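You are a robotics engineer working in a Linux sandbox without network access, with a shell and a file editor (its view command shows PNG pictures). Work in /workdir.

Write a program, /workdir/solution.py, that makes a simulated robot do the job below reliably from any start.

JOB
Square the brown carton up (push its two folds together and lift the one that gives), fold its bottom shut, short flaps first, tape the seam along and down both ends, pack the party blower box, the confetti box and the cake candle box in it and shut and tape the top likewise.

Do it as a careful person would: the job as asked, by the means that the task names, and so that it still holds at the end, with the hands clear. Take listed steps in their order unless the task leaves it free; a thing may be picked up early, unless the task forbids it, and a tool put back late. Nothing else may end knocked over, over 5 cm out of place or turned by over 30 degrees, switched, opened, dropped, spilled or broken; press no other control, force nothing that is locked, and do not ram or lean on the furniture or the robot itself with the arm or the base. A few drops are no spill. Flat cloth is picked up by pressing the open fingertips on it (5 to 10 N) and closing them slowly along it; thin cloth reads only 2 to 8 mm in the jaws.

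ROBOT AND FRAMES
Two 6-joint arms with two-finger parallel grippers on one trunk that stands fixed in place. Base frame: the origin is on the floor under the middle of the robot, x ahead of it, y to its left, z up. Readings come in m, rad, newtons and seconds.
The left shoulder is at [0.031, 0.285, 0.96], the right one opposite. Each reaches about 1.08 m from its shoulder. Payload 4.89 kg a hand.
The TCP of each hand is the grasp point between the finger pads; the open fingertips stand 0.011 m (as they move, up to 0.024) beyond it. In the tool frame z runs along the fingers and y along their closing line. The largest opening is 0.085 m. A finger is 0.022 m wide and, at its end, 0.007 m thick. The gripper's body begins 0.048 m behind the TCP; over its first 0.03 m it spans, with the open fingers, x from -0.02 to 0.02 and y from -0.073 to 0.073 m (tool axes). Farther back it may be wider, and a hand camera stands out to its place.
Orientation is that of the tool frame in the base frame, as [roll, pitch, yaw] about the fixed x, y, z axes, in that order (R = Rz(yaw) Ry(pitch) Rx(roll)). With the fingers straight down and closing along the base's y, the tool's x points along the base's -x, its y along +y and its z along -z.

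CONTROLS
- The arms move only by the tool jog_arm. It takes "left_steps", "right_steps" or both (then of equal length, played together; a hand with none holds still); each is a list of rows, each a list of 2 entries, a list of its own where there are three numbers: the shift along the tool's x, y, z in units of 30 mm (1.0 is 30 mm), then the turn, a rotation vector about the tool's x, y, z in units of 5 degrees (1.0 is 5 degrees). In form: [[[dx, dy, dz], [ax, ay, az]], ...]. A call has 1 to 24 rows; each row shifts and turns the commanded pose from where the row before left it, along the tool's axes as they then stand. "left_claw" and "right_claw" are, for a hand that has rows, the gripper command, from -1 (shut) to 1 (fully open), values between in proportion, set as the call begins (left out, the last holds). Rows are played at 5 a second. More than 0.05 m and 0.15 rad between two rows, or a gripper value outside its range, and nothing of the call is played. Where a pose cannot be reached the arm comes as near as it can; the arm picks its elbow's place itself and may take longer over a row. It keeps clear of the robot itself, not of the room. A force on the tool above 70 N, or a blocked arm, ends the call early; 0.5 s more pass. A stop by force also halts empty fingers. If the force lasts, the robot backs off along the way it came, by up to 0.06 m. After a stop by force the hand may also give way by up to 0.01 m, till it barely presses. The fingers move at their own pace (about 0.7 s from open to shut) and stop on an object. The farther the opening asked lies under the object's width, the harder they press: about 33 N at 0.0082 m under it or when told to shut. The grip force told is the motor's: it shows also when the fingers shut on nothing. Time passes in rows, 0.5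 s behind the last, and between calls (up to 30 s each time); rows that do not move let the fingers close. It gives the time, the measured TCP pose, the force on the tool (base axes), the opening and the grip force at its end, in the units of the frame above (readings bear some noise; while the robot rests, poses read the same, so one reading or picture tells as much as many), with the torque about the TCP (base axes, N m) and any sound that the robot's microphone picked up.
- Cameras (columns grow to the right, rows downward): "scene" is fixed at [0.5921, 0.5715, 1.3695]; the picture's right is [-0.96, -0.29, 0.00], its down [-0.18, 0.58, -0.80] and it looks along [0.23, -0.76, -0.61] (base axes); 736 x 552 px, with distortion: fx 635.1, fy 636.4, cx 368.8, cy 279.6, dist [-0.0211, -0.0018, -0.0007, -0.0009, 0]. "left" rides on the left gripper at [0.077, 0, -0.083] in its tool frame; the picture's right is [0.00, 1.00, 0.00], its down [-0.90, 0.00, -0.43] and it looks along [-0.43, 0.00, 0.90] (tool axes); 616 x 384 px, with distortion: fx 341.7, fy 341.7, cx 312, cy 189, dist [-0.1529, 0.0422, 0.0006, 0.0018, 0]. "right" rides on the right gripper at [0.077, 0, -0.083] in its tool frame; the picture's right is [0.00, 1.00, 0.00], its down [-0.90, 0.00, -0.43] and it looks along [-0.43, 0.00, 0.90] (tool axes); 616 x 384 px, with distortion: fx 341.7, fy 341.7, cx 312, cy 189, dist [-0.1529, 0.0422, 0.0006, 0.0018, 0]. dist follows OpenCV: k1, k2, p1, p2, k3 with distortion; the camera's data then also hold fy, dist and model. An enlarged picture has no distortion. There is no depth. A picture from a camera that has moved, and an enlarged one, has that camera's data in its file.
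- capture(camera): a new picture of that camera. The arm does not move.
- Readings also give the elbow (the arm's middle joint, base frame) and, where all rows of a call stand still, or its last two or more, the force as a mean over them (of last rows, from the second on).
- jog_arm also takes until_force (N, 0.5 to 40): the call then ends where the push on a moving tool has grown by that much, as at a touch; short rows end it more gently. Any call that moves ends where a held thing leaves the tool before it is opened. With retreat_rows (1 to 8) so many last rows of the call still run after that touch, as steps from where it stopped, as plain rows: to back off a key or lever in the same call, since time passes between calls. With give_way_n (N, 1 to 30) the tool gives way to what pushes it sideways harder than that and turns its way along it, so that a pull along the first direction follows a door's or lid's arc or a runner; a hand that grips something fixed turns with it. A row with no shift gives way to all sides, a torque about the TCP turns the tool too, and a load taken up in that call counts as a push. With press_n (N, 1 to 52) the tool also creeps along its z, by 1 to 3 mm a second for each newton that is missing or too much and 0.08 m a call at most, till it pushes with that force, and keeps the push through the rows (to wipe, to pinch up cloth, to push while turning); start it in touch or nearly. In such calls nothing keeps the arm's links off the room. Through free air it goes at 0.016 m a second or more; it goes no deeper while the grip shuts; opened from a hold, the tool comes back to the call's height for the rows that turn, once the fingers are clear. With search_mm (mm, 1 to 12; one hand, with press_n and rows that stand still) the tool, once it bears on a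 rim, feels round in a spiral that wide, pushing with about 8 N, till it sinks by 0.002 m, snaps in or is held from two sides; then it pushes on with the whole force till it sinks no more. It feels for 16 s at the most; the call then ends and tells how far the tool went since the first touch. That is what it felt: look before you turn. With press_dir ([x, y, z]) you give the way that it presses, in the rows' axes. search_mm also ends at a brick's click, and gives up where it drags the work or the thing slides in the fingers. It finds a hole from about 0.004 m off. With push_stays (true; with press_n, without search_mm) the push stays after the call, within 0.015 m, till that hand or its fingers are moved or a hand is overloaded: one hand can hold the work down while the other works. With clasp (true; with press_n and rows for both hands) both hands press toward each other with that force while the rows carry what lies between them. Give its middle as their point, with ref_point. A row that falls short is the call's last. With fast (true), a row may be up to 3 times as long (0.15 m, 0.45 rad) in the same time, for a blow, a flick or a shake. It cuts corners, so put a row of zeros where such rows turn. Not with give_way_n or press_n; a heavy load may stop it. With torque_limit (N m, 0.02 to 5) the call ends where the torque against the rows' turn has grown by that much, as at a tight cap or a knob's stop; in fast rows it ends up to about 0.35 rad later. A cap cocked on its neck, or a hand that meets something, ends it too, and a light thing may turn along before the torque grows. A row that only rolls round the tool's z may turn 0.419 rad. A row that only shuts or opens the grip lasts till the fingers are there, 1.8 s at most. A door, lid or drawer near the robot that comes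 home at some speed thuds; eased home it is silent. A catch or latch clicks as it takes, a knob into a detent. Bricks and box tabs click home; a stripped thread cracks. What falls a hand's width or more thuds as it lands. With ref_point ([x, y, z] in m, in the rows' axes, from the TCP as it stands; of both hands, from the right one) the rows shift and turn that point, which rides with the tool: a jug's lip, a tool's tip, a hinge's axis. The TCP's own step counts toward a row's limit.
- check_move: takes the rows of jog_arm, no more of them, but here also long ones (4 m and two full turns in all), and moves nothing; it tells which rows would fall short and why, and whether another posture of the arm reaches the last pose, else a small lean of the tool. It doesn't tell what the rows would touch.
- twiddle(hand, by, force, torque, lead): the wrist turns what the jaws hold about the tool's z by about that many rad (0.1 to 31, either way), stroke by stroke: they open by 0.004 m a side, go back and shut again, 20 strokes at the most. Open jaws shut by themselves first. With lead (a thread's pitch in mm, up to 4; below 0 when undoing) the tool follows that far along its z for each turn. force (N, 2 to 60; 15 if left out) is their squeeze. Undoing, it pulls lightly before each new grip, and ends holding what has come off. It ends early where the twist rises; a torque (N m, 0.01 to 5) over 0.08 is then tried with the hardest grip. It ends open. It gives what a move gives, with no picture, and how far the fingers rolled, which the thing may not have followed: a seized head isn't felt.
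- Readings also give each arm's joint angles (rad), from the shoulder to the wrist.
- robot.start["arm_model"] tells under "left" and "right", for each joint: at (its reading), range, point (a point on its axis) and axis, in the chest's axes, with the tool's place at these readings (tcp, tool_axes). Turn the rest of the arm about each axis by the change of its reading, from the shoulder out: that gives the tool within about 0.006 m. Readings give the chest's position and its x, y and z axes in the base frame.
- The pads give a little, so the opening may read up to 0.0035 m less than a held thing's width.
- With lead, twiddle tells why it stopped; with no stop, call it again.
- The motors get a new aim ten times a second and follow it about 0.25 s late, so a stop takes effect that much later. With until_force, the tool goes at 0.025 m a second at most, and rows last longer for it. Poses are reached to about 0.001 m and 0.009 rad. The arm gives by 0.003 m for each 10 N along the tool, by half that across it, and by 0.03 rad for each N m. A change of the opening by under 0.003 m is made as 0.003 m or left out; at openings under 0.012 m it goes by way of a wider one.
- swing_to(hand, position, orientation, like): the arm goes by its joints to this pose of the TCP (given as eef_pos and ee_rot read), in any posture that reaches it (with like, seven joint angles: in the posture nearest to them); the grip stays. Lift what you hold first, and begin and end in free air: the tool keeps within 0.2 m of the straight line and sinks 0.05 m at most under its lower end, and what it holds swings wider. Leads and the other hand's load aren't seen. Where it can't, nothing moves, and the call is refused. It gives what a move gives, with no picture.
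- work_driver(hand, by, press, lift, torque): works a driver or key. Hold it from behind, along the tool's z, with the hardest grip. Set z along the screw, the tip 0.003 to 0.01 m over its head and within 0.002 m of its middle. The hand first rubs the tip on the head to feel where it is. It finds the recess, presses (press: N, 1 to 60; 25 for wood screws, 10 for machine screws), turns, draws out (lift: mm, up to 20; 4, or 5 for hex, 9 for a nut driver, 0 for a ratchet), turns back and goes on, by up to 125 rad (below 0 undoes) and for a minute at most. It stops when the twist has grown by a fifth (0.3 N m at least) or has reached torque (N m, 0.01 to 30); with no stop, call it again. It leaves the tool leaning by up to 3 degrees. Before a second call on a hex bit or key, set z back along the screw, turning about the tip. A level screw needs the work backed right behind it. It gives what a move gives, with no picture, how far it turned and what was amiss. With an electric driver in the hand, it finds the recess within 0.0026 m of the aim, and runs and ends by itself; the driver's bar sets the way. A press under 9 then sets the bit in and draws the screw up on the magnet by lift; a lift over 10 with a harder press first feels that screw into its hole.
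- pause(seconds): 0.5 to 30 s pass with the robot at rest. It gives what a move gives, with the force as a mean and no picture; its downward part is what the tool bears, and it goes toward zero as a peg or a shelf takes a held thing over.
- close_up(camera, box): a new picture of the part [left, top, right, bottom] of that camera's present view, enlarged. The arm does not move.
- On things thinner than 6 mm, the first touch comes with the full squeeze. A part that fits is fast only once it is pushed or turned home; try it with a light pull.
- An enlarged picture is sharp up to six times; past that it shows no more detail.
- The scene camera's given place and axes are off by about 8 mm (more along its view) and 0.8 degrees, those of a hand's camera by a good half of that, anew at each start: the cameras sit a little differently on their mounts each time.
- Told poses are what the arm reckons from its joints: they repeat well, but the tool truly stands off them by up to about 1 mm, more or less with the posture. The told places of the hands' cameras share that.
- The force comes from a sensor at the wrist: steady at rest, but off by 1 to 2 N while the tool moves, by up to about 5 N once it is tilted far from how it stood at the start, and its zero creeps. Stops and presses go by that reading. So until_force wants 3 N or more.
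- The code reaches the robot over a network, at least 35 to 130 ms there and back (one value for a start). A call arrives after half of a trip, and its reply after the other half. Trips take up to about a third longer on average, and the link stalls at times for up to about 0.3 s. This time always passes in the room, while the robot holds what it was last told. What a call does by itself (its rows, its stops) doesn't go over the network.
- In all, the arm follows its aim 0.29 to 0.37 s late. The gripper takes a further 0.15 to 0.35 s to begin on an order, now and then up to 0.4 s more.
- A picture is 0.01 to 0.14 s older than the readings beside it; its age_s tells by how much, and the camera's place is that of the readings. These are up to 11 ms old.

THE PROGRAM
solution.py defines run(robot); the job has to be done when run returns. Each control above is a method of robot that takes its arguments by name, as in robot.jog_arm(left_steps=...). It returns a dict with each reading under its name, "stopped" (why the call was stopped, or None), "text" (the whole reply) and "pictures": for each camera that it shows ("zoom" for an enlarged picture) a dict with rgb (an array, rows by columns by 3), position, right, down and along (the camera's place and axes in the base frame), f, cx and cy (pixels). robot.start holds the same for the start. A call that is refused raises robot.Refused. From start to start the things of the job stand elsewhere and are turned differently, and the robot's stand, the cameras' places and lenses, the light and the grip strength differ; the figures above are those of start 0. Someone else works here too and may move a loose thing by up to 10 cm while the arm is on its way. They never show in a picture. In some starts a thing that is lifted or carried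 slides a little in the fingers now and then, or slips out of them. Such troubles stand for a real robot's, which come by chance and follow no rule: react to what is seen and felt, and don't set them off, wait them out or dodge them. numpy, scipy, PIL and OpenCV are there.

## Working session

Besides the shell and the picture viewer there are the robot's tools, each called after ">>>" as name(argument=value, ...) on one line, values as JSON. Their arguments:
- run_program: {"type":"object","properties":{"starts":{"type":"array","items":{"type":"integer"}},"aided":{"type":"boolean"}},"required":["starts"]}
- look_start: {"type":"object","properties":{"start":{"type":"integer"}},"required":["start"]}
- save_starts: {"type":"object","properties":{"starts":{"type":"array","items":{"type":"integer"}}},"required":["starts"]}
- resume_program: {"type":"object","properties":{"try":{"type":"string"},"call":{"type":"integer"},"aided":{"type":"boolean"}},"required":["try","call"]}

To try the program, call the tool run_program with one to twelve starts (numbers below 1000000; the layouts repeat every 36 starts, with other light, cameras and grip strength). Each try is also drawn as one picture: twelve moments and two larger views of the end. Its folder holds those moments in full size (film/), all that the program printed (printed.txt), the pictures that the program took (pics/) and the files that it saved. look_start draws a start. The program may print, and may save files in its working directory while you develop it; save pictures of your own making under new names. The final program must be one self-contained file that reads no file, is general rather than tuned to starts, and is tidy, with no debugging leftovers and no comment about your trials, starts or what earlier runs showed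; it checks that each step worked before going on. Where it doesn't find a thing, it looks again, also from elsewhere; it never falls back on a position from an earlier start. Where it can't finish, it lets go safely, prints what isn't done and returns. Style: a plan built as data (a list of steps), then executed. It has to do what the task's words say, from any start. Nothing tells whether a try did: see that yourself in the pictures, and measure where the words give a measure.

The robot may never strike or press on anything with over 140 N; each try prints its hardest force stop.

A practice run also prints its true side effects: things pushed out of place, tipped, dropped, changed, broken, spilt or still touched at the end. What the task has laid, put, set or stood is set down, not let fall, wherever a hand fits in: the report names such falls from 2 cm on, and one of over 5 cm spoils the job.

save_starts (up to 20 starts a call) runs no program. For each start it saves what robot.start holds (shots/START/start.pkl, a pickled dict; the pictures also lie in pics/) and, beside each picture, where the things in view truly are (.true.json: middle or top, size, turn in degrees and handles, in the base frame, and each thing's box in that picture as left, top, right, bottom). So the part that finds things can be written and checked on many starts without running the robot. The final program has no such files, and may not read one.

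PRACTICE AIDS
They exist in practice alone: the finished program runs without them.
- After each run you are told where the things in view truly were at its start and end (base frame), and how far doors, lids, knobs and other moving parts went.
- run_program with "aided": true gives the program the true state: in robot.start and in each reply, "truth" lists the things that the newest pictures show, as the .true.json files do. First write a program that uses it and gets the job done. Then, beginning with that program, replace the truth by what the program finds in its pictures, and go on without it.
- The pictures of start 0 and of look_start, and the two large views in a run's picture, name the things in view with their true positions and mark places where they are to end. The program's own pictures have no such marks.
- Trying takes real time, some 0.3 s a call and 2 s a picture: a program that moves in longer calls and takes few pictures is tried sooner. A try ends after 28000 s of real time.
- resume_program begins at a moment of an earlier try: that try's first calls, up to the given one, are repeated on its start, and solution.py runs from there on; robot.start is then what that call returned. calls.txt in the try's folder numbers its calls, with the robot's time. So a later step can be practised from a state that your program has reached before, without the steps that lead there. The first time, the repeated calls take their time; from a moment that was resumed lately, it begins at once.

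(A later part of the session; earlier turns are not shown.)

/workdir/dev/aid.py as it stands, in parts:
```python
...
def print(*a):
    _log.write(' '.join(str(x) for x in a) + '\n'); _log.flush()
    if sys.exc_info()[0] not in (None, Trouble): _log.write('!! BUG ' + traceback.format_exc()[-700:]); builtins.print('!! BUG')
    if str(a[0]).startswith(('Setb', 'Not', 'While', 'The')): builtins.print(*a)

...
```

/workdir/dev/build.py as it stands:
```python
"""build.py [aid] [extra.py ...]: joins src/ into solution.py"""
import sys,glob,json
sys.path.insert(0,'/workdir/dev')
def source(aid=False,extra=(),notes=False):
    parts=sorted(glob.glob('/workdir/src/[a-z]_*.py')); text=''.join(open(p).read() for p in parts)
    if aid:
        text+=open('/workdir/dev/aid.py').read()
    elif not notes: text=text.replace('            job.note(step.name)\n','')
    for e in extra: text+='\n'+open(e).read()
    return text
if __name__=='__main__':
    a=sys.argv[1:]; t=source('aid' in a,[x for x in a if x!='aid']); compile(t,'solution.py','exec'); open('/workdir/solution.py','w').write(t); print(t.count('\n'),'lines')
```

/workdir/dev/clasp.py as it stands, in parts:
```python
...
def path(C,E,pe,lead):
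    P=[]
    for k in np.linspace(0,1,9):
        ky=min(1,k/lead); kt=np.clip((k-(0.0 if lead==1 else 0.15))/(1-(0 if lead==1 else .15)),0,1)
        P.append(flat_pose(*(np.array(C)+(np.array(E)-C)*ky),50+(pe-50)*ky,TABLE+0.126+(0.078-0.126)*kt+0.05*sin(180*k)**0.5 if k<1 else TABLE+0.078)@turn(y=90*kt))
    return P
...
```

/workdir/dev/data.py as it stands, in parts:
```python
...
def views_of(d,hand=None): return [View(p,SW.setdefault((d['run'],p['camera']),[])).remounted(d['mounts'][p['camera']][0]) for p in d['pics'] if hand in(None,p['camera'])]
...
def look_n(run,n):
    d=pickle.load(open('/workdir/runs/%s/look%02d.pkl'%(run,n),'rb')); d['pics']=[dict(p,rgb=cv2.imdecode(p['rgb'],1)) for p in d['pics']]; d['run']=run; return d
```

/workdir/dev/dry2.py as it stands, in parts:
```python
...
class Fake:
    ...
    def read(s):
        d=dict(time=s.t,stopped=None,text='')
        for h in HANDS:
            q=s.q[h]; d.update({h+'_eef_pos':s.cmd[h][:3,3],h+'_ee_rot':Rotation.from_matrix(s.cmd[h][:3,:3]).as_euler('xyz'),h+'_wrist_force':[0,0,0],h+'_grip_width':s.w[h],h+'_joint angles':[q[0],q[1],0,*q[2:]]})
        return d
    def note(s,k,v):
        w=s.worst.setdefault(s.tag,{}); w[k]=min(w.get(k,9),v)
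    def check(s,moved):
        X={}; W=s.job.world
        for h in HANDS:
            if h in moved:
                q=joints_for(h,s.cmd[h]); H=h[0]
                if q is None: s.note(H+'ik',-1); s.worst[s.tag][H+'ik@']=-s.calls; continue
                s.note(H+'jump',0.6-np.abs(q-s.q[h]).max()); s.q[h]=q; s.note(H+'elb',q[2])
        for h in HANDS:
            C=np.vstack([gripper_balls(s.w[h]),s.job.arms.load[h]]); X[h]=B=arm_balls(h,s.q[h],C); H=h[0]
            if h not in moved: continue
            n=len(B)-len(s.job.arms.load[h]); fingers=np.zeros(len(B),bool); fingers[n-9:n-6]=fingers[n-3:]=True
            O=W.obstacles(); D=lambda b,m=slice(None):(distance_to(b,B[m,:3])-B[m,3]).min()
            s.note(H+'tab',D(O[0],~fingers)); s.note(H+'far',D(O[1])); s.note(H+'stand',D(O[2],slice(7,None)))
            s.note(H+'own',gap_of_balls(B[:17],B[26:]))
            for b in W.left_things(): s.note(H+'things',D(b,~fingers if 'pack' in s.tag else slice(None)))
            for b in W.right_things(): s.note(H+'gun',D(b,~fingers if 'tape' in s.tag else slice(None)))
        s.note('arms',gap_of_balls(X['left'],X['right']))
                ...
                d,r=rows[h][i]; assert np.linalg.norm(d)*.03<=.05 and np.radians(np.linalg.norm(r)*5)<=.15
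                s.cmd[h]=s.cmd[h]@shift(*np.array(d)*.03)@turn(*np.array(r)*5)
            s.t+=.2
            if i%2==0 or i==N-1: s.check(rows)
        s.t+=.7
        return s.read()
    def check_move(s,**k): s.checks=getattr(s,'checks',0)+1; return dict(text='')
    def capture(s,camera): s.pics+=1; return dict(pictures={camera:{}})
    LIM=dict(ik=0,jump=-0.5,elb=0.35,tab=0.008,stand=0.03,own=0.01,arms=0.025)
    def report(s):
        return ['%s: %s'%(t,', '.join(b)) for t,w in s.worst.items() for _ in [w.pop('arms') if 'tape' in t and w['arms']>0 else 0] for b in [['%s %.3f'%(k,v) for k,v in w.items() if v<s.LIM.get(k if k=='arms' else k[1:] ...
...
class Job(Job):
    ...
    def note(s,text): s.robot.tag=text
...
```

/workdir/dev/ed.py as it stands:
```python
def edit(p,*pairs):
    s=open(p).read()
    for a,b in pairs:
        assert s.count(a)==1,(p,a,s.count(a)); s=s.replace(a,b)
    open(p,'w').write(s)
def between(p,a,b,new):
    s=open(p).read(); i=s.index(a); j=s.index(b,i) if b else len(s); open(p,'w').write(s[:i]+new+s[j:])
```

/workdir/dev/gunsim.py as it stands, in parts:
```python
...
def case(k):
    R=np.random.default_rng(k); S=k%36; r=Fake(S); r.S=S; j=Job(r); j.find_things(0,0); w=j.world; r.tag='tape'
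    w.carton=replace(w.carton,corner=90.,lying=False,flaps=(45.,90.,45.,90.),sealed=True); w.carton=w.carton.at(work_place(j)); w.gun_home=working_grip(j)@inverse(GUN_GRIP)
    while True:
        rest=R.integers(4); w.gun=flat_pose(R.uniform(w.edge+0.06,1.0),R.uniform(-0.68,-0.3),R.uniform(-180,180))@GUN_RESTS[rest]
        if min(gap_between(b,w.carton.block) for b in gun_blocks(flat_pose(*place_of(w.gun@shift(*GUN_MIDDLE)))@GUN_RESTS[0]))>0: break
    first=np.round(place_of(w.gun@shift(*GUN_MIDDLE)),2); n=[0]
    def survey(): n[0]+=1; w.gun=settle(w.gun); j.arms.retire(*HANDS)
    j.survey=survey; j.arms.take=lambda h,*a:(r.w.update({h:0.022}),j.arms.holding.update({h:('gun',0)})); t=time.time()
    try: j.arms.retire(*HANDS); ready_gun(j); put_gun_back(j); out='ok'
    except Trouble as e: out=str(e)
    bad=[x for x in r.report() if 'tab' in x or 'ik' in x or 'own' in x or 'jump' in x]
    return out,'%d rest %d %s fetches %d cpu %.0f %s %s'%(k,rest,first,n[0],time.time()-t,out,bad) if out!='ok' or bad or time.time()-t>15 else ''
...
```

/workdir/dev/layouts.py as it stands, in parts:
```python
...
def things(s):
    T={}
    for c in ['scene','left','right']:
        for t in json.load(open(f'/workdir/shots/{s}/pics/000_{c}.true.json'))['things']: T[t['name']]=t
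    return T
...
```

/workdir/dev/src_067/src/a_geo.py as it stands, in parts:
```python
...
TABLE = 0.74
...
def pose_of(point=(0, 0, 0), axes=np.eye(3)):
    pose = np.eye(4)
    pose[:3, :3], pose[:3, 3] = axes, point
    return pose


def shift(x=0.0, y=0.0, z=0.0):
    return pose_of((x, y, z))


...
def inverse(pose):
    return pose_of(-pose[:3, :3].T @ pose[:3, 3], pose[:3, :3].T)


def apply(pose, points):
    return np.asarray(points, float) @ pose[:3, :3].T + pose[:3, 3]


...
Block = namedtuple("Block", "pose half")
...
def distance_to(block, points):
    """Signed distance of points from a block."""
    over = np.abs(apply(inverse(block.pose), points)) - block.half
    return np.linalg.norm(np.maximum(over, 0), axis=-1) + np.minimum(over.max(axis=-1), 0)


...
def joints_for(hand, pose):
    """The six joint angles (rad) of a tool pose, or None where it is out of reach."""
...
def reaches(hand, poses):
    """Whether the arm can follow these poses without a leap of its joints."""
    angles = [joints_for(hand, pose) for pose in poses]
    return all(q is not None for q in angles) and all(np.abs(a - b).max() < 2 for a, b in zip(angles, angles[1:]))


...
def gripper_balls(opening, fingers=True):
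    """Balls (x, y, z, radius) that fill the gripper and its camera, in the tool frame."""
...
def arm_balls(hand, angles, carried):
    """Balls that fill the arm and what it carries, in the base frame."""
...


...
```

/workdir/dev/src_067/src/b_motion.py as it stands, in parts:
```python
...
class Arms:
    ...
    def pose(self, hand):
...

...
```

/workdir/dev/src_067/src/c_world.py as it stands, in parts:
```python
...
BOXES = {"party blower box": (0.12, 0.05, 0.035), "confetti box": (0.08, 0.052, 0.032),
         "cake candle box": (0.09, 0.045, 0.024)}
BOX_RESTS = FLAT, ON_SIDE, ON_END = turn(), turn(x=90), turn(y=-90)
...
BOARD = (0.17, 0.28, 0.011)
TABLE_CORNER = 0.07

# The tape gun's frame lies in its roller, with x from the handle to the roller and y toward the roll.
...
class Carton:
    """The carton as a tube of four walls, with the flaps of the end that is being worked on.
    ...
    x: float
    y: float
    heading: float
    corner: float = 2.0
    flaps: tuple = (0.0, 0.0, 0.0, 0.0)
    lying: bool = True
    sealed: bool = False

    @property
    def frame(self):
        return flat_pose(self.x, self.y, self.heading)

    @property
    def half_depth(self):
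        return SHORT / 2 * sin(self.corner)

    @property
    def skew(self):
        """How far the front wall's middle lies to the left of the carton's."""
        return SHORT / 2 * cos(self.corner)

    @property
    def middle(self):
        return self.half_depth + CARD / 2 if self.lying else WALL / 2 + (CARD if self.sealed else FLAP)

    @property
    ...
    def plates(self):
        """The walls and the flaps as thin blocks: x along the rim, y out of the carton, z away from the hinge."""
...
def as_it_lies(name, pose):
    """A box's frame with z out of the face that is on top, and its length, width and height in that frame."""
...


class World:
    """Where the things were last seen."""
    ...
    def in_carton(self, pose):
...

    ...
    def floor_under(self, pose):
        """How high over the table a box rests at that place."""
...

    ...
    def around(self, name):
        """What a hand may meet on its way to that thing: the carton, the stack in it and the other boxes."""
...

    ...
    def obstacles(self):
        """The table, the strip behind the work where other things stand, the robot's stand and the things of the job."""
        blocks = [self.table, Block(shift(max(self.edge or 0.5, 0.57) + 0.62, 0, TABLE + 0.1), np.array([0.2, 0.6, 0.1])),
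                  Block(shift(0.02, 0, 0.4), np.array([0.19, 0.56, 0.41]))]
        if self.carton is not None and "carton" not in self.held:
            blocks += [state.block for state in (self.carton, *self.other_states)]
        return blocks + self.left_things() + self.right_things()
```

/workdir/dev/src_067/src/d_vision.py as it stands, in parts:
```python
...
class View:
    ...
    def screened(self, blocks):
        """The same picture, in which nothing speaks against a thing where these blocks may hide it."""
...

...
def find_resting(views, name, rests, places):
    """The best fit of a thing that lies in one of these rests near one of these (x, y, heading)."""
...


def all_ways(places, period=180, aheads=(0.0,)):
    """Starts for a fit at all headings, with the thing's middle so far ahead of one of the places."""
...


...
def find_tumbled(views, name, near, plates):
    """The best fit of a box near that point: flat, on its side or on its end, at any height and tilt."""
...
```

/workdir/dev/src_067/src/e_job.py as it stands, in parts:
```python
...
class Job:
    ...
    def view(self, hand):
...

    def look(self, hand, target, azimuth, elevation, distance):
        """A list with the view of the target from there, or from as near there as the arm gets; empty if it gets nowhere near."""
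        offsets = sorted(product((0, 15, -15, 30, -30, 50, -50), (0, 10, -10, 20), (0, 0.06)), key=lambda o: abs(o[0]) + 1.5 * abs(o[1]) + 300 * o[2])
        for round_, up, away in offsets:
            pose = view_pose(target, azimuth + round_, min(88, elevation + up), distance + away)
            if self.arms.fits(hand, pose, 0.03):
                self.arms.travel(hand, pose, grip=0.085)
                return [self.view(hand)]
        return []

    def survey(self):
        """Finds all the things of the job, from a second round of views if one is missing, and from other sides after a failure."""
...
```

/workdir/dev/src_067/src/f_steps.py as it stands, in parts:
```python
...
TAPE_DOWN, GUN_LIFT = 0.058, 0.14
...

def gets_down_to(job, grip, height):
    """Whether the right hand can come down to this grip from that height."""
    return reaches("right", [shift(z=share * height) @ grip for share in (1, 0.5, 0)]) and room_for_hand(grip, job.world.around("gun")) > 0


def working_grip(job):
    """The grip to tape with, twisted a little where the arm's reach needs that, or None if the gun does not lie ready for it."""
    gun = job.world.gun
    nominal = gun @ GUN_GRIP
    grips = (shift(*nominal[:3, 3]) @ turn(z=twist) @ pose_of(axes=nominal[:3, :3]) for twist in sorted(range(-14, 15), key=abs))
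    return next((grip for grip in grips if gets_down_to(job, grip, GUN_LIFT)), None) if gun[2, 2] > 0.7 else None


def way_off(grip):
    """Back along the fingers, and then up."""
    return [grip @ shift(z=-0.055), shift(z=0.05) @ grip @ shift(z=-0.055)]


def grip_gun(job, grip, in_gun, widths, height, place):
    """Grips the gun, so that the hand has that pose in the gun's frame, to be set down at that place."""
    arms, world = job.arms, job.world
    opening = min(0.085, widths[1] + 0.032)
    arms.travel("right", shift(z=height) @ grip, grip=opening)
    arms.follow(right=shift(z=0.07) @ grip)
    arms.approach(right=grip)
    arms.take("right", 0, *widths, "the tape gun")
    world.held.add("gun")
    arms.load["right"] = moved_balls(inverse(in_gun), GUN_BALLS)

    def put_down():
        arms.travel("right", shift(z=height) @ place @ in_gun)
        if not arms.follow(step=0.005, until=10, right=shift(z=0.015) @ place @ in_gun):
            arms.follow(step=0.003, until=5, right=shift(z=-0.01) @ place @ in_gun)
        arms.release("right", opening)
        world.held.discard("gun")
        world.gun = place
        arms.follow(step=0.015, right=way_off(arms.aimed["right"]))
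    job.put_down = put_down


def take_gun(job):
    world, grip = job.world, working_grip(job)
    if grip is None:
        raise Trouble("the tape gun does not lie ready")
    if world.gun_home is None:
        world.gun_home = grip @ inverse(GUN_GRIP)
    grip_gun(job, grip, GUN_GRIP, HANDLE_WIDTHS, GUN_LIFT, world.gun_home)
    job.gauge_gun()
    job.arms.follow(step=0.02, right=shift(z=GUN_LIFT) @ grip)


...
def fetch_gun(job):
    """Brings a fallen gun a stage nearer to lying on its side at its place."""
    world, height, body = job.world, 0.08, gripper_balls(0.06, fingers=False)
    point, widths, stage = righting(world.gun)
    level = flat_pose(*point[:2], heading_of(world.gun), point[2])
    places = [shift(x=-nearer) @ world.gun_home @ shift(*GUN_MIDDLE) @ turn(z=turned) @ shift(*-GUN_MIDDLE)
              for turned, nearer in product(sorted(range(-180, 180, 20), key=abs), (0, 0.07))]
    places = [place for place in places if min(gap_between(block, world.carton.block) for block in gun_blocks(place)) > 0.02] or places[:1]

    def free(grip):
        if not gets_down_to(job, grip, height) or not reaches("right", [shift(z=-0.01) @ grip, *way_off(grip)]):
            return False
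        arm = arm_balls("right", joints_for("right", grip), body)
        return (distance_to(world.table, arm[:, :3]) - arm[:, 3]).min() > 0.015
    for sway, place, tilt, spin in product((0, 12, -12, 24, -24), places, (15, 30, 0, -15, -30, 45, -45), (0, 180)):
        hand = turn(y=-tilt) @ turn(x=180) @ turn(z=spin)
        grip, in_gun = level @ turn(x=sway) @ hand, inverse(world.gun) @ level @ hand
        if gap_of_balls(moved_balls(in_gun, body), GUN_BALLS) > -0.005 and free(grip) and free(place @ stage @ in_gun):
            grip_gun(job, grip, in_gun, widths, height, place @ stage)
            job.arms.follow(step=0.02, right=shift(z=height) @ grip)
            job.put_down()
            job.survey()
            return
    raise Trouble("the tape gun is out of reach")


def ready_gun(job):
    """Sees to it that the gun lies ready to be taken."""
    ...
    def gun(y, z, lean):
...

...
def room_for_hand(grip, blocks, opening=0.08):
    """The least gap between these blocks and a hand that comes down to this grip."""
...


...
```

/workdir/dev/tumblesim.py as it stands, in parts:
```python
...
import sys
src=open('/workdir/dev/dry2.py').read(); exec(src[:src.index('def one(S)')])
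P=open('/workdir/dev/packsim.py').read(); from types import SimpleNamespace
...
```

```bash
cd /workdir && rm -rf dev/src_067/src && python3 - <<'E'
import sys; sys.path.insert(0,'dev')
from ed import *
edit('src/c_world.py',
("TABLE_CORNER = 0.07\n","TABLE_LENGTH, TABLE_CORNER = 1.18, 0.07\n"),
('''    @property
    def table(self):
        return Block(shift((self.edge or 0.5) + 0.4, 0, TABLE - 0.05), np.array([0.4, 1.0, 0.05]))
''','''    @property
    def furniture(self):
        """The table, the robot's stand, and the booth and the shelf beyond the table's right end."""
        blocks = [Block(shift((self.edge or 0.5) + 0.4, 0, TABLE - 0.05), np.array([0.4, 1.0, 0.05])),
                  Block(shift(0.02, 0, 0.4), np.array([0.19, 0.56, 0.41]))]
        if self.edge is not None:
            corner = shift(self.edge, self.left_end - TABLE_LENGTH)
            blocks += [Block(corner @ shift(-0.5, -0.31, 0.48), np.array([0.4, 0.3, 0.48])), Block(corner @ shift(0.5, -0.3, 1), np.array([0.2, 0.3, 1]))]
        return blocks
'''),
('''        """The table, the strip behind the work where other things stand, the robot's stand and the things of the job."""
        blocks = [self.table, Block(shift(max(self.edge or 0.5, 0.57) + 0.62, 0, TABLE + 0.1), np.array([0.2, 0.6, 0.1])),
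                  Block(shift(0.02, 0, 0.4), np.array([0.19, 0.56, 0.41]))]
''','''        """The strip behind the work where other things stand, the furniture and the things of the job."""
        blocks = [Block(shift(max(self.edge or 0.5, 0.57) + 0.62, 0, TABLE + 0.1), np.array([0.2, 0.6, 0.1]))] + self.furniture
'''))
edit('src/e_job.py',
("product((0, 15, -15, 30, -30, 50, -50), (0, 10, -10, 20), (0, 0.06))","product((0, 15, -15, 30, -30, 50, -50), (0, 10, -10, 20, -25), (0, 0.06, 0.14))"))
edit('src/f_steps.py',
('''def grip_gun(job, grip, in_gun, widths, height, place):
    """Grips the gun, so that the hand has that pose in the gun's frame, to be set down at that place."""''',
'''def grip_gun(job, grip, in_gun, widths, height):
    """Grips the gun, so that the hand has that pose in the gun's frame. Unless told a place, job.put_down sets it back where it lay."""'''),
("    def put_down():\n","    def put_down(place=grip @ inverse(in_gun)):\n"),
("HANDLE_WIDTHS, GUN_LIFT, world.gun_home)","HANDLE_WIDTHS, GUN_LIFT)"),
("        return (distance_to(world.table, arm[:, :3]) - arm[:, 3]).min() > 0.015\n","        return all((distance_to(block, arm[:, :3]) - arm[:, 3]).min() > 0.015 for block in world.furniture)\n"),
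("product((0, 12, -12, 24, -24), places,","product((0, 12, -12, 24, -24, 36, -36), places,"),
("            grip_gun(job, grip, in_gun, widths, height, place @ stage)\n","            grip_gun(job, grip, in_gun, widths, height)\n"),
("            job.put_down()\n            job.survey()","            job.put_down(place @ stage)\n            job.survey()"),
("            job.put_down()\n        ready_gun(job)","            job.put_down(world.gun_home)\n        ready_gun(job)"))
edit('dev/dry2.py',
("s.note(H+'tab',D(O[0],~fingers)); s.note(H+'far',D(O[1])); s.note(H+'stand',D(O[2],slice(7,None)))","s.note(H+'tab',D(O[1],~fingers)); s.note(H+'far',D(O[0])); s.note(H+'stand',D(O[2],slice(7,None)))\n            for b in W.furniture[2:]: s.note(H+'room',D(b))"),
("LIM=dict(ik=0,","LIM=dict(room=0.03,ik=0,"))
edit('dev/gunsim.py',("R.uniform(w.edge+0.06,1.0),R.uniform(-0.68,-0.3)","R.uniform(w.edge+0.05,1.04),R.uniform(-0.72,-0.3)"),("'tab' in x or","'tab' in x or 'room -' in x or"))
E
export OMP_NUM_THREADS=1 OPENBLAS_NUM_THREADS=1; grep -n "world.table\|\.table\b" src/*.py dev/packsim.py dev/tumblesim.py; time python3 dev/dry2.py | cut -c1-200
```

```text
 0 t=778 chk 8 calls 267 pics 68 cpu 5 C(0.72 -0.20) 
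 1 t=847 chk 6 calls 298 pics 72 cpu 6 C(0.70 -0.20) 
 2 t=817 chk 8 calls 283 pics 70 cpu 5 C(0.72 -0.20) 
 3 t=846 chk 8 calls 297 pics 72 cpu 6 C(0.70 -0.20) 
 4 t=841 chk 6 calls 297 pics 72 cpu 6 C(0.70 -0.20) 
 5 t=893 chk 6 calls 316 pics 74 cpu 7 C(0.78 -0.20) 
 6 t=775 chk 10 calls 266 pics 68 cpu 4 C(0.70 -0.20) pack the party blower box: relb 0.346
 7 t=774 chk 10 calls 267 pics 68 cpu 4 C(0.70 -0.25) stand it up, bottom on top: rstand 0.026
 8 t=865 chk 8 calls 302 pics 72 cpu 5 C(0.78 -0.23) check the top's tape: relb 0.280
 9 t=778 chk 8 calls 266 pics 68 cpu 4 C(0.70 -0.25) 
10 t=801 chk 8 calls 272 pics 68 cpu 5 C(0.70 -0.20) 
11 t=801 chk 8 calls 272 pics 68 cpu 5 C(0.70 -0.20) 
12 t=836 chk 6 calls 297 pics 72 cpu 6 C(0.70 -0.20) 
13 t=848 chk 6 calls 298 pics 72 cpu 7 C(0.70 -0.20) 
14 t=772 chk 8 calls 266 pics 68 cpu 5 C(0.70 -0.20) 
15 t=952 chk 6 calls 335 pics 85 cpu 7 C(0.78 -0.20) pack the confetti box: relb 0.283 | pack the cake candle box: relb 0.286
16 t=810 chk 6 calls 282 pics 70 cpu 5 C(0.70 -0.20) 
17 t=890 chk 6 calls 313 pics 74 cpu 8 C(0.70 -0.20) 
18 t=785 chk 8 calls 270 pics 68 cpu 5 C(0.72 -0.20) 
19 t=850 chk 6 calls 299 pics 72 cpu 7 C(0.70 -0.20) 
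20 t=774 chk 8 calls 268 pics 68 cpu 4 C(0.70 -0.20) 
21 t=781 chk 8 calls 267 pics 68 cpu 5 C(0.70 -0.20) 
22 t=813 chk 8 calls 282 pics 70 cpu 6 C(0.72 -0.20) pack the cake candle box: relb 0.310
23 t=854 chk 8 calls 297 pics 72 cpu 6 C(0.72 -0.20) 
24 t=861 chk 8 calls 298 pics 72 cpu 6 C(0.70 -0.20) 
25 t=774 chk 9 calls 266 pics 68 cpu 4 C(0.70 -0.22) 
26 t=813 chk 8 calls 284 pics 70 cpu 5 C(0.70 -0.20) 
27 t=835 chk 6 calls 286 pics 70 cpu 6 C(0.70 -0.20) 
28 t=811 chk 8 calls 281 pics 70 cpu 5 C(0.70 -0.20) 
29 t=875 chk 8 calls 299 pics 79 cpu 5 C(0.78 -0.20) pack the confetti box: relb 0.260
30 t=856 chk 6 calls 301 pics 72 cpu 6 C(0.72 -0.20) 
31 t=775 chk 9 calls 266 pics 68 cpu 4 C(0.70 -0.23) 
32 t=781 chk 9 calls 266 pics 68 cpu 4 C(0.70 -0.23) 
33 t=877 chk 6 calls 311 pics 74 cpu 9 C(0.72 -0.20) pack the party blower box: relb 0.340 | pack the cake candle box: relb 0.243
34 t=839 chk 6 calls 298 pics 72 cpu 5 C(0.72 -0.20) square the carton up: rgun 0.000
35 t=779 chk 9 calls 268 pics 68 cpu 5 C(0.70 -0.24) stand it up, bottom on top: rstand 0.028
real	1m41.876s
user	3m15.966s
sys	0m2.093s
```

```bash
cd /workdir && export OMP_NUM_THREADS=1 OPENBLAS_NUM_THREADS=1; time python3 dev/gunsim.py 160 | cut -c1-220
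```

```text
1 rest 1 [  1.02  -0.66 161.51] fetches 0 cpu 0 the tape gun is out of reach []
30 rest 0 [ 0.83 -0.68 33.34] fetches 0 cpu 0 ok ['tape: rroom -0.065']
37 rest 0 [ 0.9  -0.69 73.01] fetches 0 cpu 0 ok ['tape: relb 0.238, rfar -0.033, rroom -0.051']
54 rest 1 [ 0.86 -0.69 27.88] fetches 2 cpu 0 ok ['tape: rroom -0.016']
61 rest 1 [ 0.95 -0.44 75.3 ] fetches 2 cpu 0 ok ['tape: rfar -0.020, rroom -0.000']
63 rest 1 [ 1.04 -0.64  1.9 ] fetches 2 cpu 1 ok ['tape: relb 0.257, rfar -0.046, rroom -0.023']
68 rest 1 [ 0.98 -0.44 45.45] fetches 2 cpu 0 ok ['tape: rfar -0.063, rroom -0.001']
98 rest 1 [  0.98  -0.69 -75.19] fetches 2 cpu 0 ok ['tape: relb 0.306, rfar -0.036, rroom -0.016']
111 rest 1 [ 0.7  -0.51 56.92] fetches 2 cpu 0 ok ['tape: rroom -0.021']
126 rest 1 [  1.02  -0.69 172.46] fetches 0 cpu 0 the tape gun is out of reach []
141 rest 1 [   1.04   -0.72 -114.78] fetches 0 cpu 0 the tape gun is out of reach []
144 rest 1 [   0.7    -0.59 -146.84] fetches 2 cpu 0 ok ['tape: rroom -0.008']
158 rest 1 [ 0.95 -0.47 34.06] fetches 2 cpu 0 ok ['tape: relb 0.302, rfar -0.058, rroom -0.006']
Counter({'ok': 157, 'the tape gun is out of reach': 3})
real	0m36.592s
user	1m11.187s
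sys	0m0.640s
```

```bash
cd /workdir && python3 - <<'E'
import sys; sys.path.insert(0,'dev')
from ed import *
between('src/f_steps.py','def gets_down_to','def working_grip','''def way_off(grip):
    """Back along the fingers, and then up."""
    return [grip @ shift(z=-0.055), shift(z=0.05) @ grip @ shift(z=-0.055)]


def gets_down_to(job, grip, height):
    """Whether the right hand can come down to this grip from that height, and away again, clear of the furniture and the things."""
    way = [shift(z=share * height) @ grip for share in (1, 0.5, 0)] + way_off(grip)
    if not reaches("right", way) or room_for_hand(grip, job.world.around("gun")) <= 0:
        return False
    arm = np.vstack([arm_balls("right", joints_for("right", pose), gripper_balls(0.06, fingers=False)) for pose in way])
    return all((distance_to(block, arm[:, :3]) - arm[:, 3]).min() > 0.015 for block in job.world.furniture)


''')
edit('src/f_steps.py',('''if gun[2, 2] > 0.7 else None


def way_off(grip):
    """Back along the fingers, and then up."""
    return [grip @ shift(z=-0.055), shift(z=0.05) @ grip @ shift(z=-0.055)]
''','''if gun[2, 2] > 0.7 else None
'''))
between('src/f_steps.py','    def free(grip):\n','    for sway, place','''    def free(grip):
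        return reaches("right", [shift(z=-0.01) @ grip]) and gets_down_to(job, grip, height)
''')
E
export OMP_NUM_THREADS=1 OPENBLAS_NUM_THREADS=1; python3 dev/gunsim.py 160 | cut -c1-220;  python3 dev/dry2.py | cut -c1-200 | grep -v ") $"
```

```text
1 rest 1 [  1.02  -0.66 161.51] fetches 0 cpu 0 the tape gun is out of reach []
37 rest 0 [ 0.9  -0.69 73.01] fetches 1 cpu 2 ok ['tape: rfar -0.009, rroom -0.020, rgun -0.003']
98 rest 1 [  0.98  -0.69 -75.19] fetches 2 cpu 1 ok ['tape: relb 0.306, rfar -0.036, rroom -0.016']
126 rest 1 [  1.02  -0.69 172.46] fetches 0 cpu 0 the tape gun is out of reach []
141 rest 1 [   1.04   -0.72 -114.78] fetches 0 cpu 0 the tape gun is out of reach []
Counter({'ok': 157, 'the tape gun is out of reach': 3})
 6 t=775 chk 10 calls 266 pics 68 cpu 5 C(0.70 -0.20) pack the party blower box: relb 0.346
 7 t=774 chk 10 calls 267 pics 68 cpu 4 C(0.70 -0.25) stand it up, bottom on top: rstand 0.026
 8 t=865 chk 8 calls 302 pics 72 cpu 5 C(0.78 -0.23) check the top's tape: relb 0.280
15 t=952 chk 6 calls 335 pics 85 cpu 7 C(0.78 -0.20) pack the confetti box: relb 0.283 | pack the cake candle box: relb 0.286
22 t=813 chk 8 calls 282 pics 70 cpu 5 C(0.72 -0.20) pack the cake candle box: relb 0.310
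29 t=875 chk 8 calls 299 pics 79 cpu 5 C(0.78 -0.20) pack the confetti box: relb 0.260
33 t=877 chk 6 calls 311 pics 74 cpu 9 C(0.72 -0.20) pack the party blower box: relb 0.340 | pack the cake candle box: relb 0.243
34 t=839 chk 6 calls 298 pics 72 cpu 5 C(0.72 -0.20) square the carton up: rgun 0.000
35 t=779 chk 9 calls 268 pics 68 cpu 5 C(0.70 -0.24) stand it up, bottom on top: rstand 0.028
```

```bash
cd /workdir && cat dev/data.py; sed -n 1,200p dev/aid.py; grep -h "study" runs/067_*/log.txt | head -60
```

```text
"""loading of saved looks"""
import sys,glob,pickle,os,json,time
sys.path.insert(0,'/workdir/dev')
from build import source
exec(compile(source(),'solution','exec'))
A=open('/workdir/dev/aid.py').read(); exec(A[A.index('def true_carton'):A.index('RESUME = None')])
np.set_printoptions(precision=3,suppress=True,linewidth=200)
def looks(run,kind=None):
    for f in sorted(glob.glob(run+'/look*.pkl')):
        d=pickle.load(open(f,'rb'))
        if kind and d['kind'] not in kind: continue
        d['pics']=[dict(p,rgb=cv2.imdecode(p['rgb'],1)) for p in d['pics']]; d['file']=f[len('/workdir/runs/'):]; d['run']=run
        for k in('state','guess'):
            if isinstance(d.get(k),dict): d[k]=Carton(**d[k])
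        yield d
RUNS=sorted(glob.glob('/workdir/runs/050_*')+['/workdir/runs/049_start15','/workdir/runs/049_start9','/workdir/runs/044_start4','/workdir/runs/044_start34','/workdir/runs/044_start29','/workdir/runs/044_start7'])
def save(path,ims,cols,w=400):
    ims=[cv2.resize(i,(w,int(w*i.shape[0]/i.shape[1])),interpolation=cv2.INTER_AREA) for i in ims]; ims+=[ims[0]*0]*(-len(ims)%cols)
    cv2.imwrite(path,np.vstack([np.hstack(ims[i:i+cols]) for i in range(0,len(ims),cols)])[...,::-1])
SW={}
def views_of(d,hand=None): return [View(p,SW.setdefault((d['run'],p['camera']),[])).remounted(d['mounts'][p['camera']][0]) for p in d['pics'] if hand in(None,p['camera'])]
def drawn(v,solids,base=None,c=(0,255,255)):
    im=np.uint8(np.clip(v.rgb if base is None else base,0,255)).copy()
    for s in solids: cv2.polylines(im,[cv2.convexHull(np.int32(np.clip(v.pixels(s),-3000,3000)*8))],True,c,1,cv2.LINE_AA,3)
    return im
def look_n(run,n):
    d=pickle.load(open('/workdir/runs/%s/look%02d.pkl'%(run,n),'rb')); d['pics']=[dict(p,rgb=cv2.imdecode(p['rgb'],1)) for p in d['pics']]; d['run']=run; return d


# ================================================================ dev only: logging against the truth
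import builtins, pickle, time, sys, traceback
np.set_printoptions(precision=1, suppress=True, linewidth=200)
_log = open('log.txt', 'w')
def print(*a):
    _log.write(' '.join(str(x) for x in a) + '\n'); _log.flush()
    if sys.exc_info()[0] not in (None, Trouble): _log.write('!! BUG ' + traceback.format_exc()[-700:]); builtins.print('!! BUG')
    if str(a[0]).startswith(('Setb', 'Not', 'While', 'The')): builtins.print(*a)

def true_carton(T, guess):
    """Carton state from the truth's walls and hinges."""
    end = 'top' if guess.sealed else 'bottom'
    names = ('back', 'left', 'front', 'right') if guess.sealed else ('front', 'left', 'back', 'right')
    corner = guess.corner
    for w in ('left', 'right', 'back'):
        t = T.get('brown carton %s wall' % w)
        if t:
            corner = 180 - t['now'] if (w == 'back') != guess.sealed else t['now']; break
    flaps = tuple(T.get('brown carton %s %s flap' % (n, end), {}).get('now', g) for n, g in zip(names, guess.flaps))
    c = replace(guess, corner=corner, flaps=flaps)
    mids = [(-c.half_depth, c.skew), (0, LONG / 2), (c.half_depth, -c.skew), (0, -LONG / 2)]
    A, B = [], []
    for k, n in enumerate(names):
        t = T.get('brown carton' if n == 'front' else 'brown carton %s wall' % n)
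        if t: A.append((*mids[k], 0)); B.append(t['centre'])
        for e in ('top', 'bottom'):
            t = T.get('brown carton %s %s flap' % (n, e))
            if t: A.append((*mids[k], (0.051 - 0.004 * (k % 2)) * (1 if e == end else -1))); B.append(t['pivot'])
    if len(A) < 3: return None
    r = least_squares(lambda p: (apply(replace(c, x=p[0], y=p[1], heading=p[2]).body, A) - B).ravel(), [c.x, c.y, c.heading])
    e = r.fun.reshape(-1, 3)
    if np.abs(e).max() > 0.005: print('  !! truth residual max', np.abs(e).max(0), 'mean', e.mean(0), 'tilt', T.get('brown carton', {}).get('tilt'))
    return replace(c, x=r.x[0], y=r.x[1], heading=r.x[2])

def show(c): return '(%.4f %.4f) h%.1f c%.0f f%s' % (c.x, c.y, c.heading, c.corner, ' '.join('%.0f' % f for f in c.flaps))
def true_gun(t): return flat_pose(*t['centre'][:2], t['yaw'], TABLE + GUN_HEIGHT) @ shift(0.1415, -0.05)
def true_pose(t): return flat_pose(*t['centre'][:2], t['yaw'], t['centre'][2])

RESUME = None
class Counted:
    def __init__(s, robot):
        s.robot = robot; s.Refused = robot.Refused; s.start = robot.start; s.calls = 0; s.pics = []; s.T = {}
        if RESUME: s.calls = RESUME['calls']; s.start = dict(s.pause(seconds=0.5), pictures={})
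    def __getattr__(s, name):
        def call(**k):
            s.calls += 1
            r = getattr(s.robot, name)(**k)
            if name == 'jog_arm' and (r['stopped'] and 'as much as' not in r['stopped'] and '(left hand): the held' not in r['stopped'] or 'short' in r['text']): print('   !! call', s.calls, r['stopped'], '|', *[l for l in r['text'].split('\n') if 'short' in l][:1])
            if name == 'check_move' and 'short' in r['text']: print('   check', s.calls, r['text'][:100])
            if name == 'capture':
                s.T.update({t['name']: t for t in r.get('truth', [])}); p = r['pictures'][k['camera']]
                s.pics.append(dict(p, camera=k['camera'], rgb=cv2.imencode('.png', p['rgb'])[1]))
            return r
        return call
def perr(a, t, per=180):
    if t is None: return 'no truth'
    d = inverse(true_gun(t) if 'gun' in t['name'] else true_pose(t)) @ a
    return np.r_[1000 * d[:3, 3], wrap(heading_of(d), per)], 'tilt %s up %.1f' % (t['tilt'], a[2, 2]) if t['tilt'] or a[2, 2] < 0.9 else ''
def plain(v): return vars(v) if isinstance(v, Carton) else [plain(x) for x in v] if isinstance(v, list) else v
def logged(kind):
    def deco(f):
        def g(s, *a, **k):
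            R = s.robot; R.pics = []; R.T = {}; before = {n: plain(copy(v)) for n, v in vars(s.world).items()}; mounts = {h: tuple(m) for h, m in s.mounts.items()}
            try: return f(s, *a, **k)
            finally:
                s.n += 1
                pickle.dump(dict(kind=kind, step=s.step, args=[plain(x) for x in a], pics=R.pics, truth=dict(R.T), before=before, mounts=mounts, gauge=s.gauge, after={n: plain(v) for n, v in vars(s.world).items()}, arms={k: v for k, v in s.arms.reading.items() if k.startswith(HANDS)}), open('look%02d.pkl' % s.n, 'wb'))
        return g
    return deco
class Job(Job):
    def __init__(s, robot):
        super().__init__(Counted(robot)); s.n = 0; s.step = ''
        if RESUME:
            import base64
            d = pickle.loads(base64.b64decode(RESUME['state'])); w = d['world']; w['carton'] = Carton(**w['carton']); w['other_states'] = [Carton(**c) for c in w.get('other_states', [])]
            vars(s.world).update(w); s.n = d['job']['n']; s.mounts = {h: Mount(*m) for h, m in d['job'].get('mounts', s.mounts).items()}
            s.world.packed = d['job'].get('packed', s.world.packed); del PLAN[:[p.name for p in PLAN].index(RESUME['step'])]; s.skip = RESUME.get('skip', True)
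    def note(s, text):
        s.step = text
        pickle.dump(dict(calls=s.robot.calls, step=text, world={n: plain(v) for n, v in vars(s.world).items()}, job=dict(n=s.n, mounts={h: tuple(m) for h, m in s.mounts.items()})), open('state%03d.pkl' % s.robot.calls, 'wb'))
        print('#', text, 't=%.0f call %d' % (s.arms.reading['time'], s.robot.calls))
    def note_carton(s, views, states, starts=()):
        global _shares; _shares = []
        ok = super().note_carton(views, states, starts); c = s.world.carton; t = c and true_carton(s.robot.T, c)
        print('  carton', c and show(c), 'L' * bool(c and c.lying), 'shares', ' '.join('%.2f' % x for x in _shares), 'moved', c and np.round(1000 * apply(inverse(states[0].frame), c.frame[:3, 3])[:2]), *(['err', np.r_[1000 * apply(inverse(t.frame), c.frame[:3, 3])[:2], c.heading - t.heading, c.corner - t.corner, np.subtract(c.flaps, t.flaps)].round()] if t else []))
        return ok
    @logged('survey')
    def survey(s):
        if getattr(s, 'skip', False): s.skip = False; return
        super().survey(); w = s.world; T = s.robot.T
        print('  survey edge %.3f' % w.edge, 'gun', *perr(w.gun, T.get('red tape gun'), 360), *[x for n, b in w.boxes.items() for x in (n[:5], *perr(b, T.get(n)))])
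    @logged('carton')
    def see_carton(s, *a, **k): return super().see_carton(*a, **k)
    @logged('gun')
    def see_gun(s): super().see_gun(); print('  gun', *perr(s.world.gun, s.robot.T.get('red tape gun'), 360), 'match %.2f' % _fit.match)
    @logged('box')
    def see_box(s, hand, name):
        super().see_box(hand, name); b = inverse(s.world.carton.frame) @ s.world.boxes[name]
        print('  box', hand, name, *perr(s.world.boxes[name], s.robot.T.get(name)), 'match %.2f' % _fit.match, *(['in carton', np.r_[1000 * b[:2, 3], wrap(heading_of(b), 180)]] if s.world.in_carton(s.world.boxes[name]) else []))
    def study_box(s, name):
        R = s.robot; k = len(R.pics); super().study_box(name); b = s.world.boxes[name]; t = R.T.get(name); f, _, _, h = as_it_lies(name, b)
        print('  study', name, 'views', len(R.pics) - k, 'at', np.round(1000 * b[:3, 3]), 'h %.0f tilt %.0f' % (1000 * h, np.degrees(np.arccos(min(1, f[2, 2])))), *(['err', np.round(1000 * (b[:3, 3] - t['centre'])), 'yaw %.0f' % wrap(heading_of(f) - t['yaw'], 180), 'true tilt', t['tilt']] if t else []), 'in carton' * s.world.in_carton(b))
    @logged('gauge')
    def gauge_gun(s): super().gauge_gun(); print('  gauge front %.1f' % (1000 * (s.gauge[-1] - HANDLE_FRONT)))
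    @logged('held')
    def grip_on_gun(s, m): return super().grip_on_gun(m)
def spy(name, after):
    f = globals()[name]
    def g(*a, **k): r = f(*a, **k); after(r, *a); return r
    globals()[name] = g
_shares = []
spy('find_carton', lambda r, *a: _shares.append(r[2]))
spy('find_resting', lambda r, v, name, *a: (globals().update(_fit=r), r.match < 0.3 and print('   low match', name, '%.2f' % r.match)))
spy('box_slide', lambda r, *a: print('   slide %.1f' % (1000 * r)))
spy('tape_gaps', lambda r, *a: r and print('   gaps', r))
spy('slid_gun', lambda r, *a: print('   gun slid', 1000 * (GUN_GRIP @ r[0])[:3, 3], '%.1f deg miss %.2f' % (turn_between(np.eye(4), GUN_GRIP @ r[0])[1], 1000 * r[1])))
_take = Arms.take
def _t(s, hand, *a):
    _take(s, hand, *a); print('   take', a[-1], s.opening(hand), s.reading[hand + '_gripper_force'], s.force(hand))
Arms.take = _t
  study party blower box views 4 at [799.  69. 774.] h 50 tilt 17 err [ 1. -0.  6.] yaw 0 true tilt 0 
  study party blower box views 4 at [771.  93. 776.] h 50 tilt 0 err [ 1. -0.  8.] yaw 0 true tilt 0 
  study party blower box views 4 at [771.  91. 768.] h 35 tilt 0 err [ 0. -2.  0.] yaw 0 true tilt 0 
  study confetti box views 4 at [ 705. -134.  801.] h 52 tilt 40 err [ 1.  1. 11.] yaw 5 true tilt 90 in carton
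  study confetti box views 4 at [ 750. -207.  804.] h 80 tilt 42 err [ 2.  4. 14.] yaw 90 true tilt 90 in carton
  study confetti box views 4 at [ 749. -210.  798.] h 80 tilt 42 err [ 3. -1.  8.] yaw 89 true tilt 90 in carton
  study confetti box views 4 at [ 742. -202.  800.] h 52 tilt 42 err [ 2.  1. 11.] yaw 8 true tilt 90 in carton
  study confetti box views 2 at [ 783. -278.  794.] h 52 tilt 37 err [-1.  2.  5.] yaw 6 true tilt 90 in carton
  study confetti box views 4 at [ 754. -243.  808.] h 32 tilt 25 err [ 4.  2. 18.] yaw 3 true tilt 90 in carton
  study confetti box views 4 at [ 735. -290.  788.] h 32 tilt 36 err [0. 0. 6.] yaw 5 true tilt 152 in carton
  study confetti box views 2 at [ 754. -294.  793.] h 32 tilt 38 err [ 1.  2. 11.] yaw 9 true tilt 152 in carton
  study confetti box views 2 at [ 780. -328.  810.] h 32 tilt 44 err [-2. -7. 27.] yaw -3 true tilt 152 in carton
  study confetti box views 2 at [ 783. -320.  782.] h 32 tilt 29 err [1. 1. 0.] yaw 3 true tilt 152 in carton
  study confetti box views 2 at [ 796. -332.  782.] h 32 tilt 31 err [0. 0. 0.] yaw 1 true tilt 153 in carton
  study confetti box views 2 at [ 813. -340.  790.] h 32 tilt 33 err [-0. -1.  8.] yaw 4 true tilt 153 in carton
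  study confetti box views 2 at [ 830. -345.  786.] h 32 tilt 32 err [0. 0. 4.] yaw 4 true tilt 153 in carton
  study confetti box views 2 at [ 841. -361.  784.] h 32 tilt 18 err [ 2. -1.  2.] yaw 9 true tilt 153 in carton
  study confetti box views 2 at [ 848. -381.  800.] h 80 tilt 53 err [ 0. -5. 19.] yaw 48 true tilt 153 in carton
  study confetti box views 2 at [ 847. -375.  784.] h 32 tilt 31 err [1. 0. 3.] yaw 3 true tilt 154 in carton
  study confetti box views 2 at [ 864. -380.  778.] h 32 tilt 26 err [ 1.  1. -3.] yaw 4 true tilt 154 in carton
  study confetti box views 4 at [ 736. -195.  796.] h 32 tilt 0 err [ 0. -2.  0.] yaw -2 true tilt 0 in carton
  study cake candle box views 4 at [818. 161. 763.] h 24 tilt 0 err [-1. -3.  0.] yaw 1 true tilt 0 
  study cake candle box views 4 at [ 746. -257.  784.] h 45 tilt 0 err [-4. -3. 14.] yaw -1 true tilt 90 in carton
  study cake candle box views 4 at [ 748. -256.  782.] h 45 tilt 0 err [-2. -2. 12.] yaw -1 true tilt 90 in carton
  study cake candle box views 4 at [ 747. -256.  782.] h 45 tilt 0 err [-3. -2. 12.] yaw -1 true tilt 90 in carton
  study cake candle box views 4 at [ 758. -242.  787.] h 45 tilt 20 err [-1. -3. 17.] yaw 0 true tilt 90 in carton
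  study cake candle box views 4 at [ 758. -242.  787.] h 45 tilt 21 err [-1. -3. 17.] yaw 0 true tilt 90 in carton
  study cake candle box views 4 at [ 758. -243.  786.] h 45 tilt 20 err [-1. -4. 16.] yaw 1 true tilt 90 in carton
  study cake candle box views 4 at [ 758. -243.  786.] h 45 tilt 22 err [-1. -4. 16.] yaw 1 true tilt 90 in carton
  study cake candle box views 4 at [ 758. -243.  786.] h 45 tilt 19 err [-1. -4. 16.] yaw -2 true tilt 90 in carton
  study party blower box views 4 at [718.   6. 762.] h 35 tilt 20 err [ 1.  2. -2.] yaw -0 true tilt 16 
  study confetti box views 4 at [ 717. -181.  798.] h 32 tilt 19 err [-1.  0.  3.] yaw 1 true tilt 0 in carton
  study party blower box views 4 at [812. 171. 768.] h 35 tilt 0 err [-1. -1.  0.] yaw 1 true tilt 0 
  study party blower box views 4 at [ 669. -215.  806.] h 120 tilt 29 err [-0. -4. -0.] yaw 81 true tilt 123 in carton
  study party blower box views 4 at [ 751. -184.  808.] h 120 tilt 30 err [-1. -5.  2.] yaw 80 true tilt 123 in carton
  study party blower box views 4 at [ 816. -133.  808.] h 120 tilt 31 err [-4. -3.  2.] yaw 88 true tilt 123 in carton
  study party blower box views 4 at [862. -91. 808.] h 120 tilt 30 err [ 0. -4.  2.] yaw -80 true tilt 123 in carton
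  study party blower box views 2 at [887. -68. 803.] h 120 tilt 26 err [-5. -4. -0.] yaw -5 true tilt 123 in carton
  study party blower box views 4 at [ 890. -100.  761.] h 35 tilt 0 err [-2.  0. -4.] yaw -2 true tilt 180 in carton
  study party blower box views 4 at [ 896. -103.  761.] h 35 tilt 19 err [ 4. -3. -4.] yaw 4 true tilt 180 in carton
  study party blower box views 4 at [ 891. -101.  761.] h 35 tilt 0 err [-1. -1. -4.] yaw 1 true tilt 180 in carton
  study party blower box views 4 at [ 890. -100.  761.] h 35 tilt 0 err [-2. -0. -4.] yaw 0 true tilt 180 in carton
  study party blower box views 4 at [ 892. -101.  761.] h 35 tilt 0 err [-0. -1. -4.] yaw 1 true tilt 180 in carton
  study party blower box views 4 at [ 890. -101.  767.] h 35 tilt 15 err [-2. -1.  2.] yaw 1 true tilt 180 in carton
  study party blower box views 4 at [ 889. -100.  761.] h 35 tilt 0 err [-3. -0. -4.] yaw -0 true tilt 180 in carton
  study party blower box views 4 at [ 795. -204.  770.] h 50 tilt 0 err [ 1.  2. -2.] yaw 1 true tilt 87 in carton
  study party blower box views 4 at [912. -31. 758.] h 35 tilt 0 err [0. 1. 0.] yaw -1 true tilt 0 
  study party blower box views 4 at [918.   7. 758.] h 35 tilt 0 err [0. 1. 0.] yaw 1 true tilt 0 
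  study cake candle box views 4 at [ 782. -190.  827.] h 24 tilt 35 err [-0. -1.  4.] yaw 1 true tilt 0 in carton
  study cake candle box views 4 at [ 769. -198.  824.] h 24 tilt 0 err [-0. -0.  1.] yaw 2 true tilt 0 in carton
  study party blower box views 4 at [ 707. -256.  770.] h 50 tilt 0 err [ 3. -0.  8.] yaw -3 true tilt 0 in carton
  study party blower box views 4 at [ 706. -257.  770.] h 50 tilt 0 err [ 1. -1.  8.] yaw -1 true tilt 0 in carton
  study party blower box views 4 at [ 706. -257.  770.] h 50 tilt 0 err [ 1. -0.  8.] yaw -1 true tilt 0 in carton
  study party blower box views 4 at [ 707. -256.  770.] h 50 tilt 0 err [ 2. -0.  8.] yaw -0 true tilt 0 in carton
  study party blower box views 4 at [ 705. -256.  770.] h 50 tilt 0 err [ 0. -0.  8.] yaw -0 true tilt 0 in carton
  study party blower box views 4 at [ 707. -258.  770.] h 50 tilt 0 err [ 0. -1.  8.] yaw 0 true tilt 0 in carton
  study party blower box views 4 at [ 706. -257.  770.] h 50 tilt 0 err [ 1. -1.  8.] yaw -1 true tilt 0 in carton
  study party blower box views 4 at [ 706. -256.  770.] h 50 tilt 0 err [ 2. -1.  8.] yaw -1 true tilt 0 in carton
  study party blower box views 2 at [ 790. -255.  762.] h 35 tilt 0 err [ 1.  3. -2.] yaw 0 true tilt 6 in carton
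  study cake candle box views 2 at [ 774. -229.  824.] h 24 tilt 0 err [-1.  1.  1.] yaw -0 true tilt 0 in carton
```

```bash
cd /workdir && cat > dev/restudy.py <<'E'
"""restudy.py: study_box offline on the looks of run 067"""
import sys; sys.argv,args=sys.argv[:1],sys.argv[1:]
exec(open('/workdir/dev/data.py').read())
def cases():
    out=[]
    for run in sorted(glob.glob('/workdir/runs/067_*')):
        seen=[]
        for f in sorted(glob.glob(run+'/look*.pkl')):
            d=pickle.load(open(f,'rb'))
            if d['kind']!='survey' or not d['before'].get('handled') or len(d['pics']) not in (9,11): continue
            name=list(d['before']['handled'])[0]; t=d['truth'].get(name)
            if t is None or name not in d['after']['boxes']: continue
            key=np.r_[t['centre']]
            if any(np.abs(key-k).max()<0.006 for k in seen): continue
            seen.append(key); out.append((os.path.basename(run),int(f[-6:-4]) if f[-7]=='k' else int(f[-7:-4]),name))
    return out
def load(c):
    d=look_n(c[0],c[1]); w=World(); vars(w).update(d['after']); w.carton=Carton(**w.carton); V=views_of(d)
    return d,w,V[7:],d['truth'][c[2]]
def one(c):
    d,w,V,t=load(c); name=c[2]; near=np.array(t['centre'])+(0.004,-0.003,0); plates=w.carton.plates()
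    def between(view, plate): return np.prod(apply(inverse(plate.pose), [view.pose[:3, 3], near])[:, 1]) < 0
    V=[v.screened([p for p in plates if between(v,p)]) for v in V]
    floor=w.floor_under(pose_of(near)); S=[]
    for rest in BOX_RESTS:
        h=np.abs(rest[2,:3])@BOXES[name]
        S.append(find_resting(V,name,[shift(z=floor+h/2)@rest],all_ways([near[:2]])).score)
    free=find_tumbled(V,name,near,plates); f,_,_,h=as_it_lies(name,free.thing)
    return '%s %2d %-6s n%d true tilt %3s z %3.0f floor %2.0f %s| level %s | free h%.0f tilt %.0f'%(c[0][9:],c[1],name[:6],len(V),t['tilt'],1000*(t['centre'][2]-TABLE),1000*floor,'in ' if w.in_carton(pose_of(near)) else 'out',' '.join('%.2f'%(s/free.score) for s in S),1000*h,np.degrees(np.arccos(min(1,f[2,2]))))
if __name__=='__main__':
    from multiprocessing import Pool
    with Pool(2) as P: print('\n'.join(P.map(one,cases())))
E
export OMP_NUM_THREADS=1 OPENBLAS_NUM_THREADS=1; time python3 dev/restudy.py
```

```text
multiprocessing.pool.RemoteTraceback: 
"""
Traceback (most recent call last):
  File "/workdir/dev/restudy.py", line 28, in one
    free=find_tumbled(V,name,near,plates); f,_,_,h=as_it_lies(name,free.thing)
                                                   ~~~~~~~~~~^^^^^^^^^^^^^^^^^
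  File "solution", line 506, in as_it_lies
  File "solution", line 501, in rest_of
  File "solution", line 501, in <lambda>
ValueError: matmul: Input operand 0 does not have enough dimensions (has 0, gufunc core with signature (n?,k),(k,m?)->(n?,m?) requires 1)
"""

The above exception was the direct cause of the following exception:

Traceback (most recent call last):
  File "/workdir/dev/restudy.py", line 32, in <module>
    with Pool(2) as P: print('\n'.join(P.map(one,cases())))
                                       ~~~~~^^^^^^^^^^^^^
ValueError: matmul: Input operand 0 does not have enough dimensions (has 0, gufunc core with signature (n?,k),(k,m?)->(n?,m?) requires 1)

real	0m43.221s
user	1m17.846s
sys	0m0.692s
```

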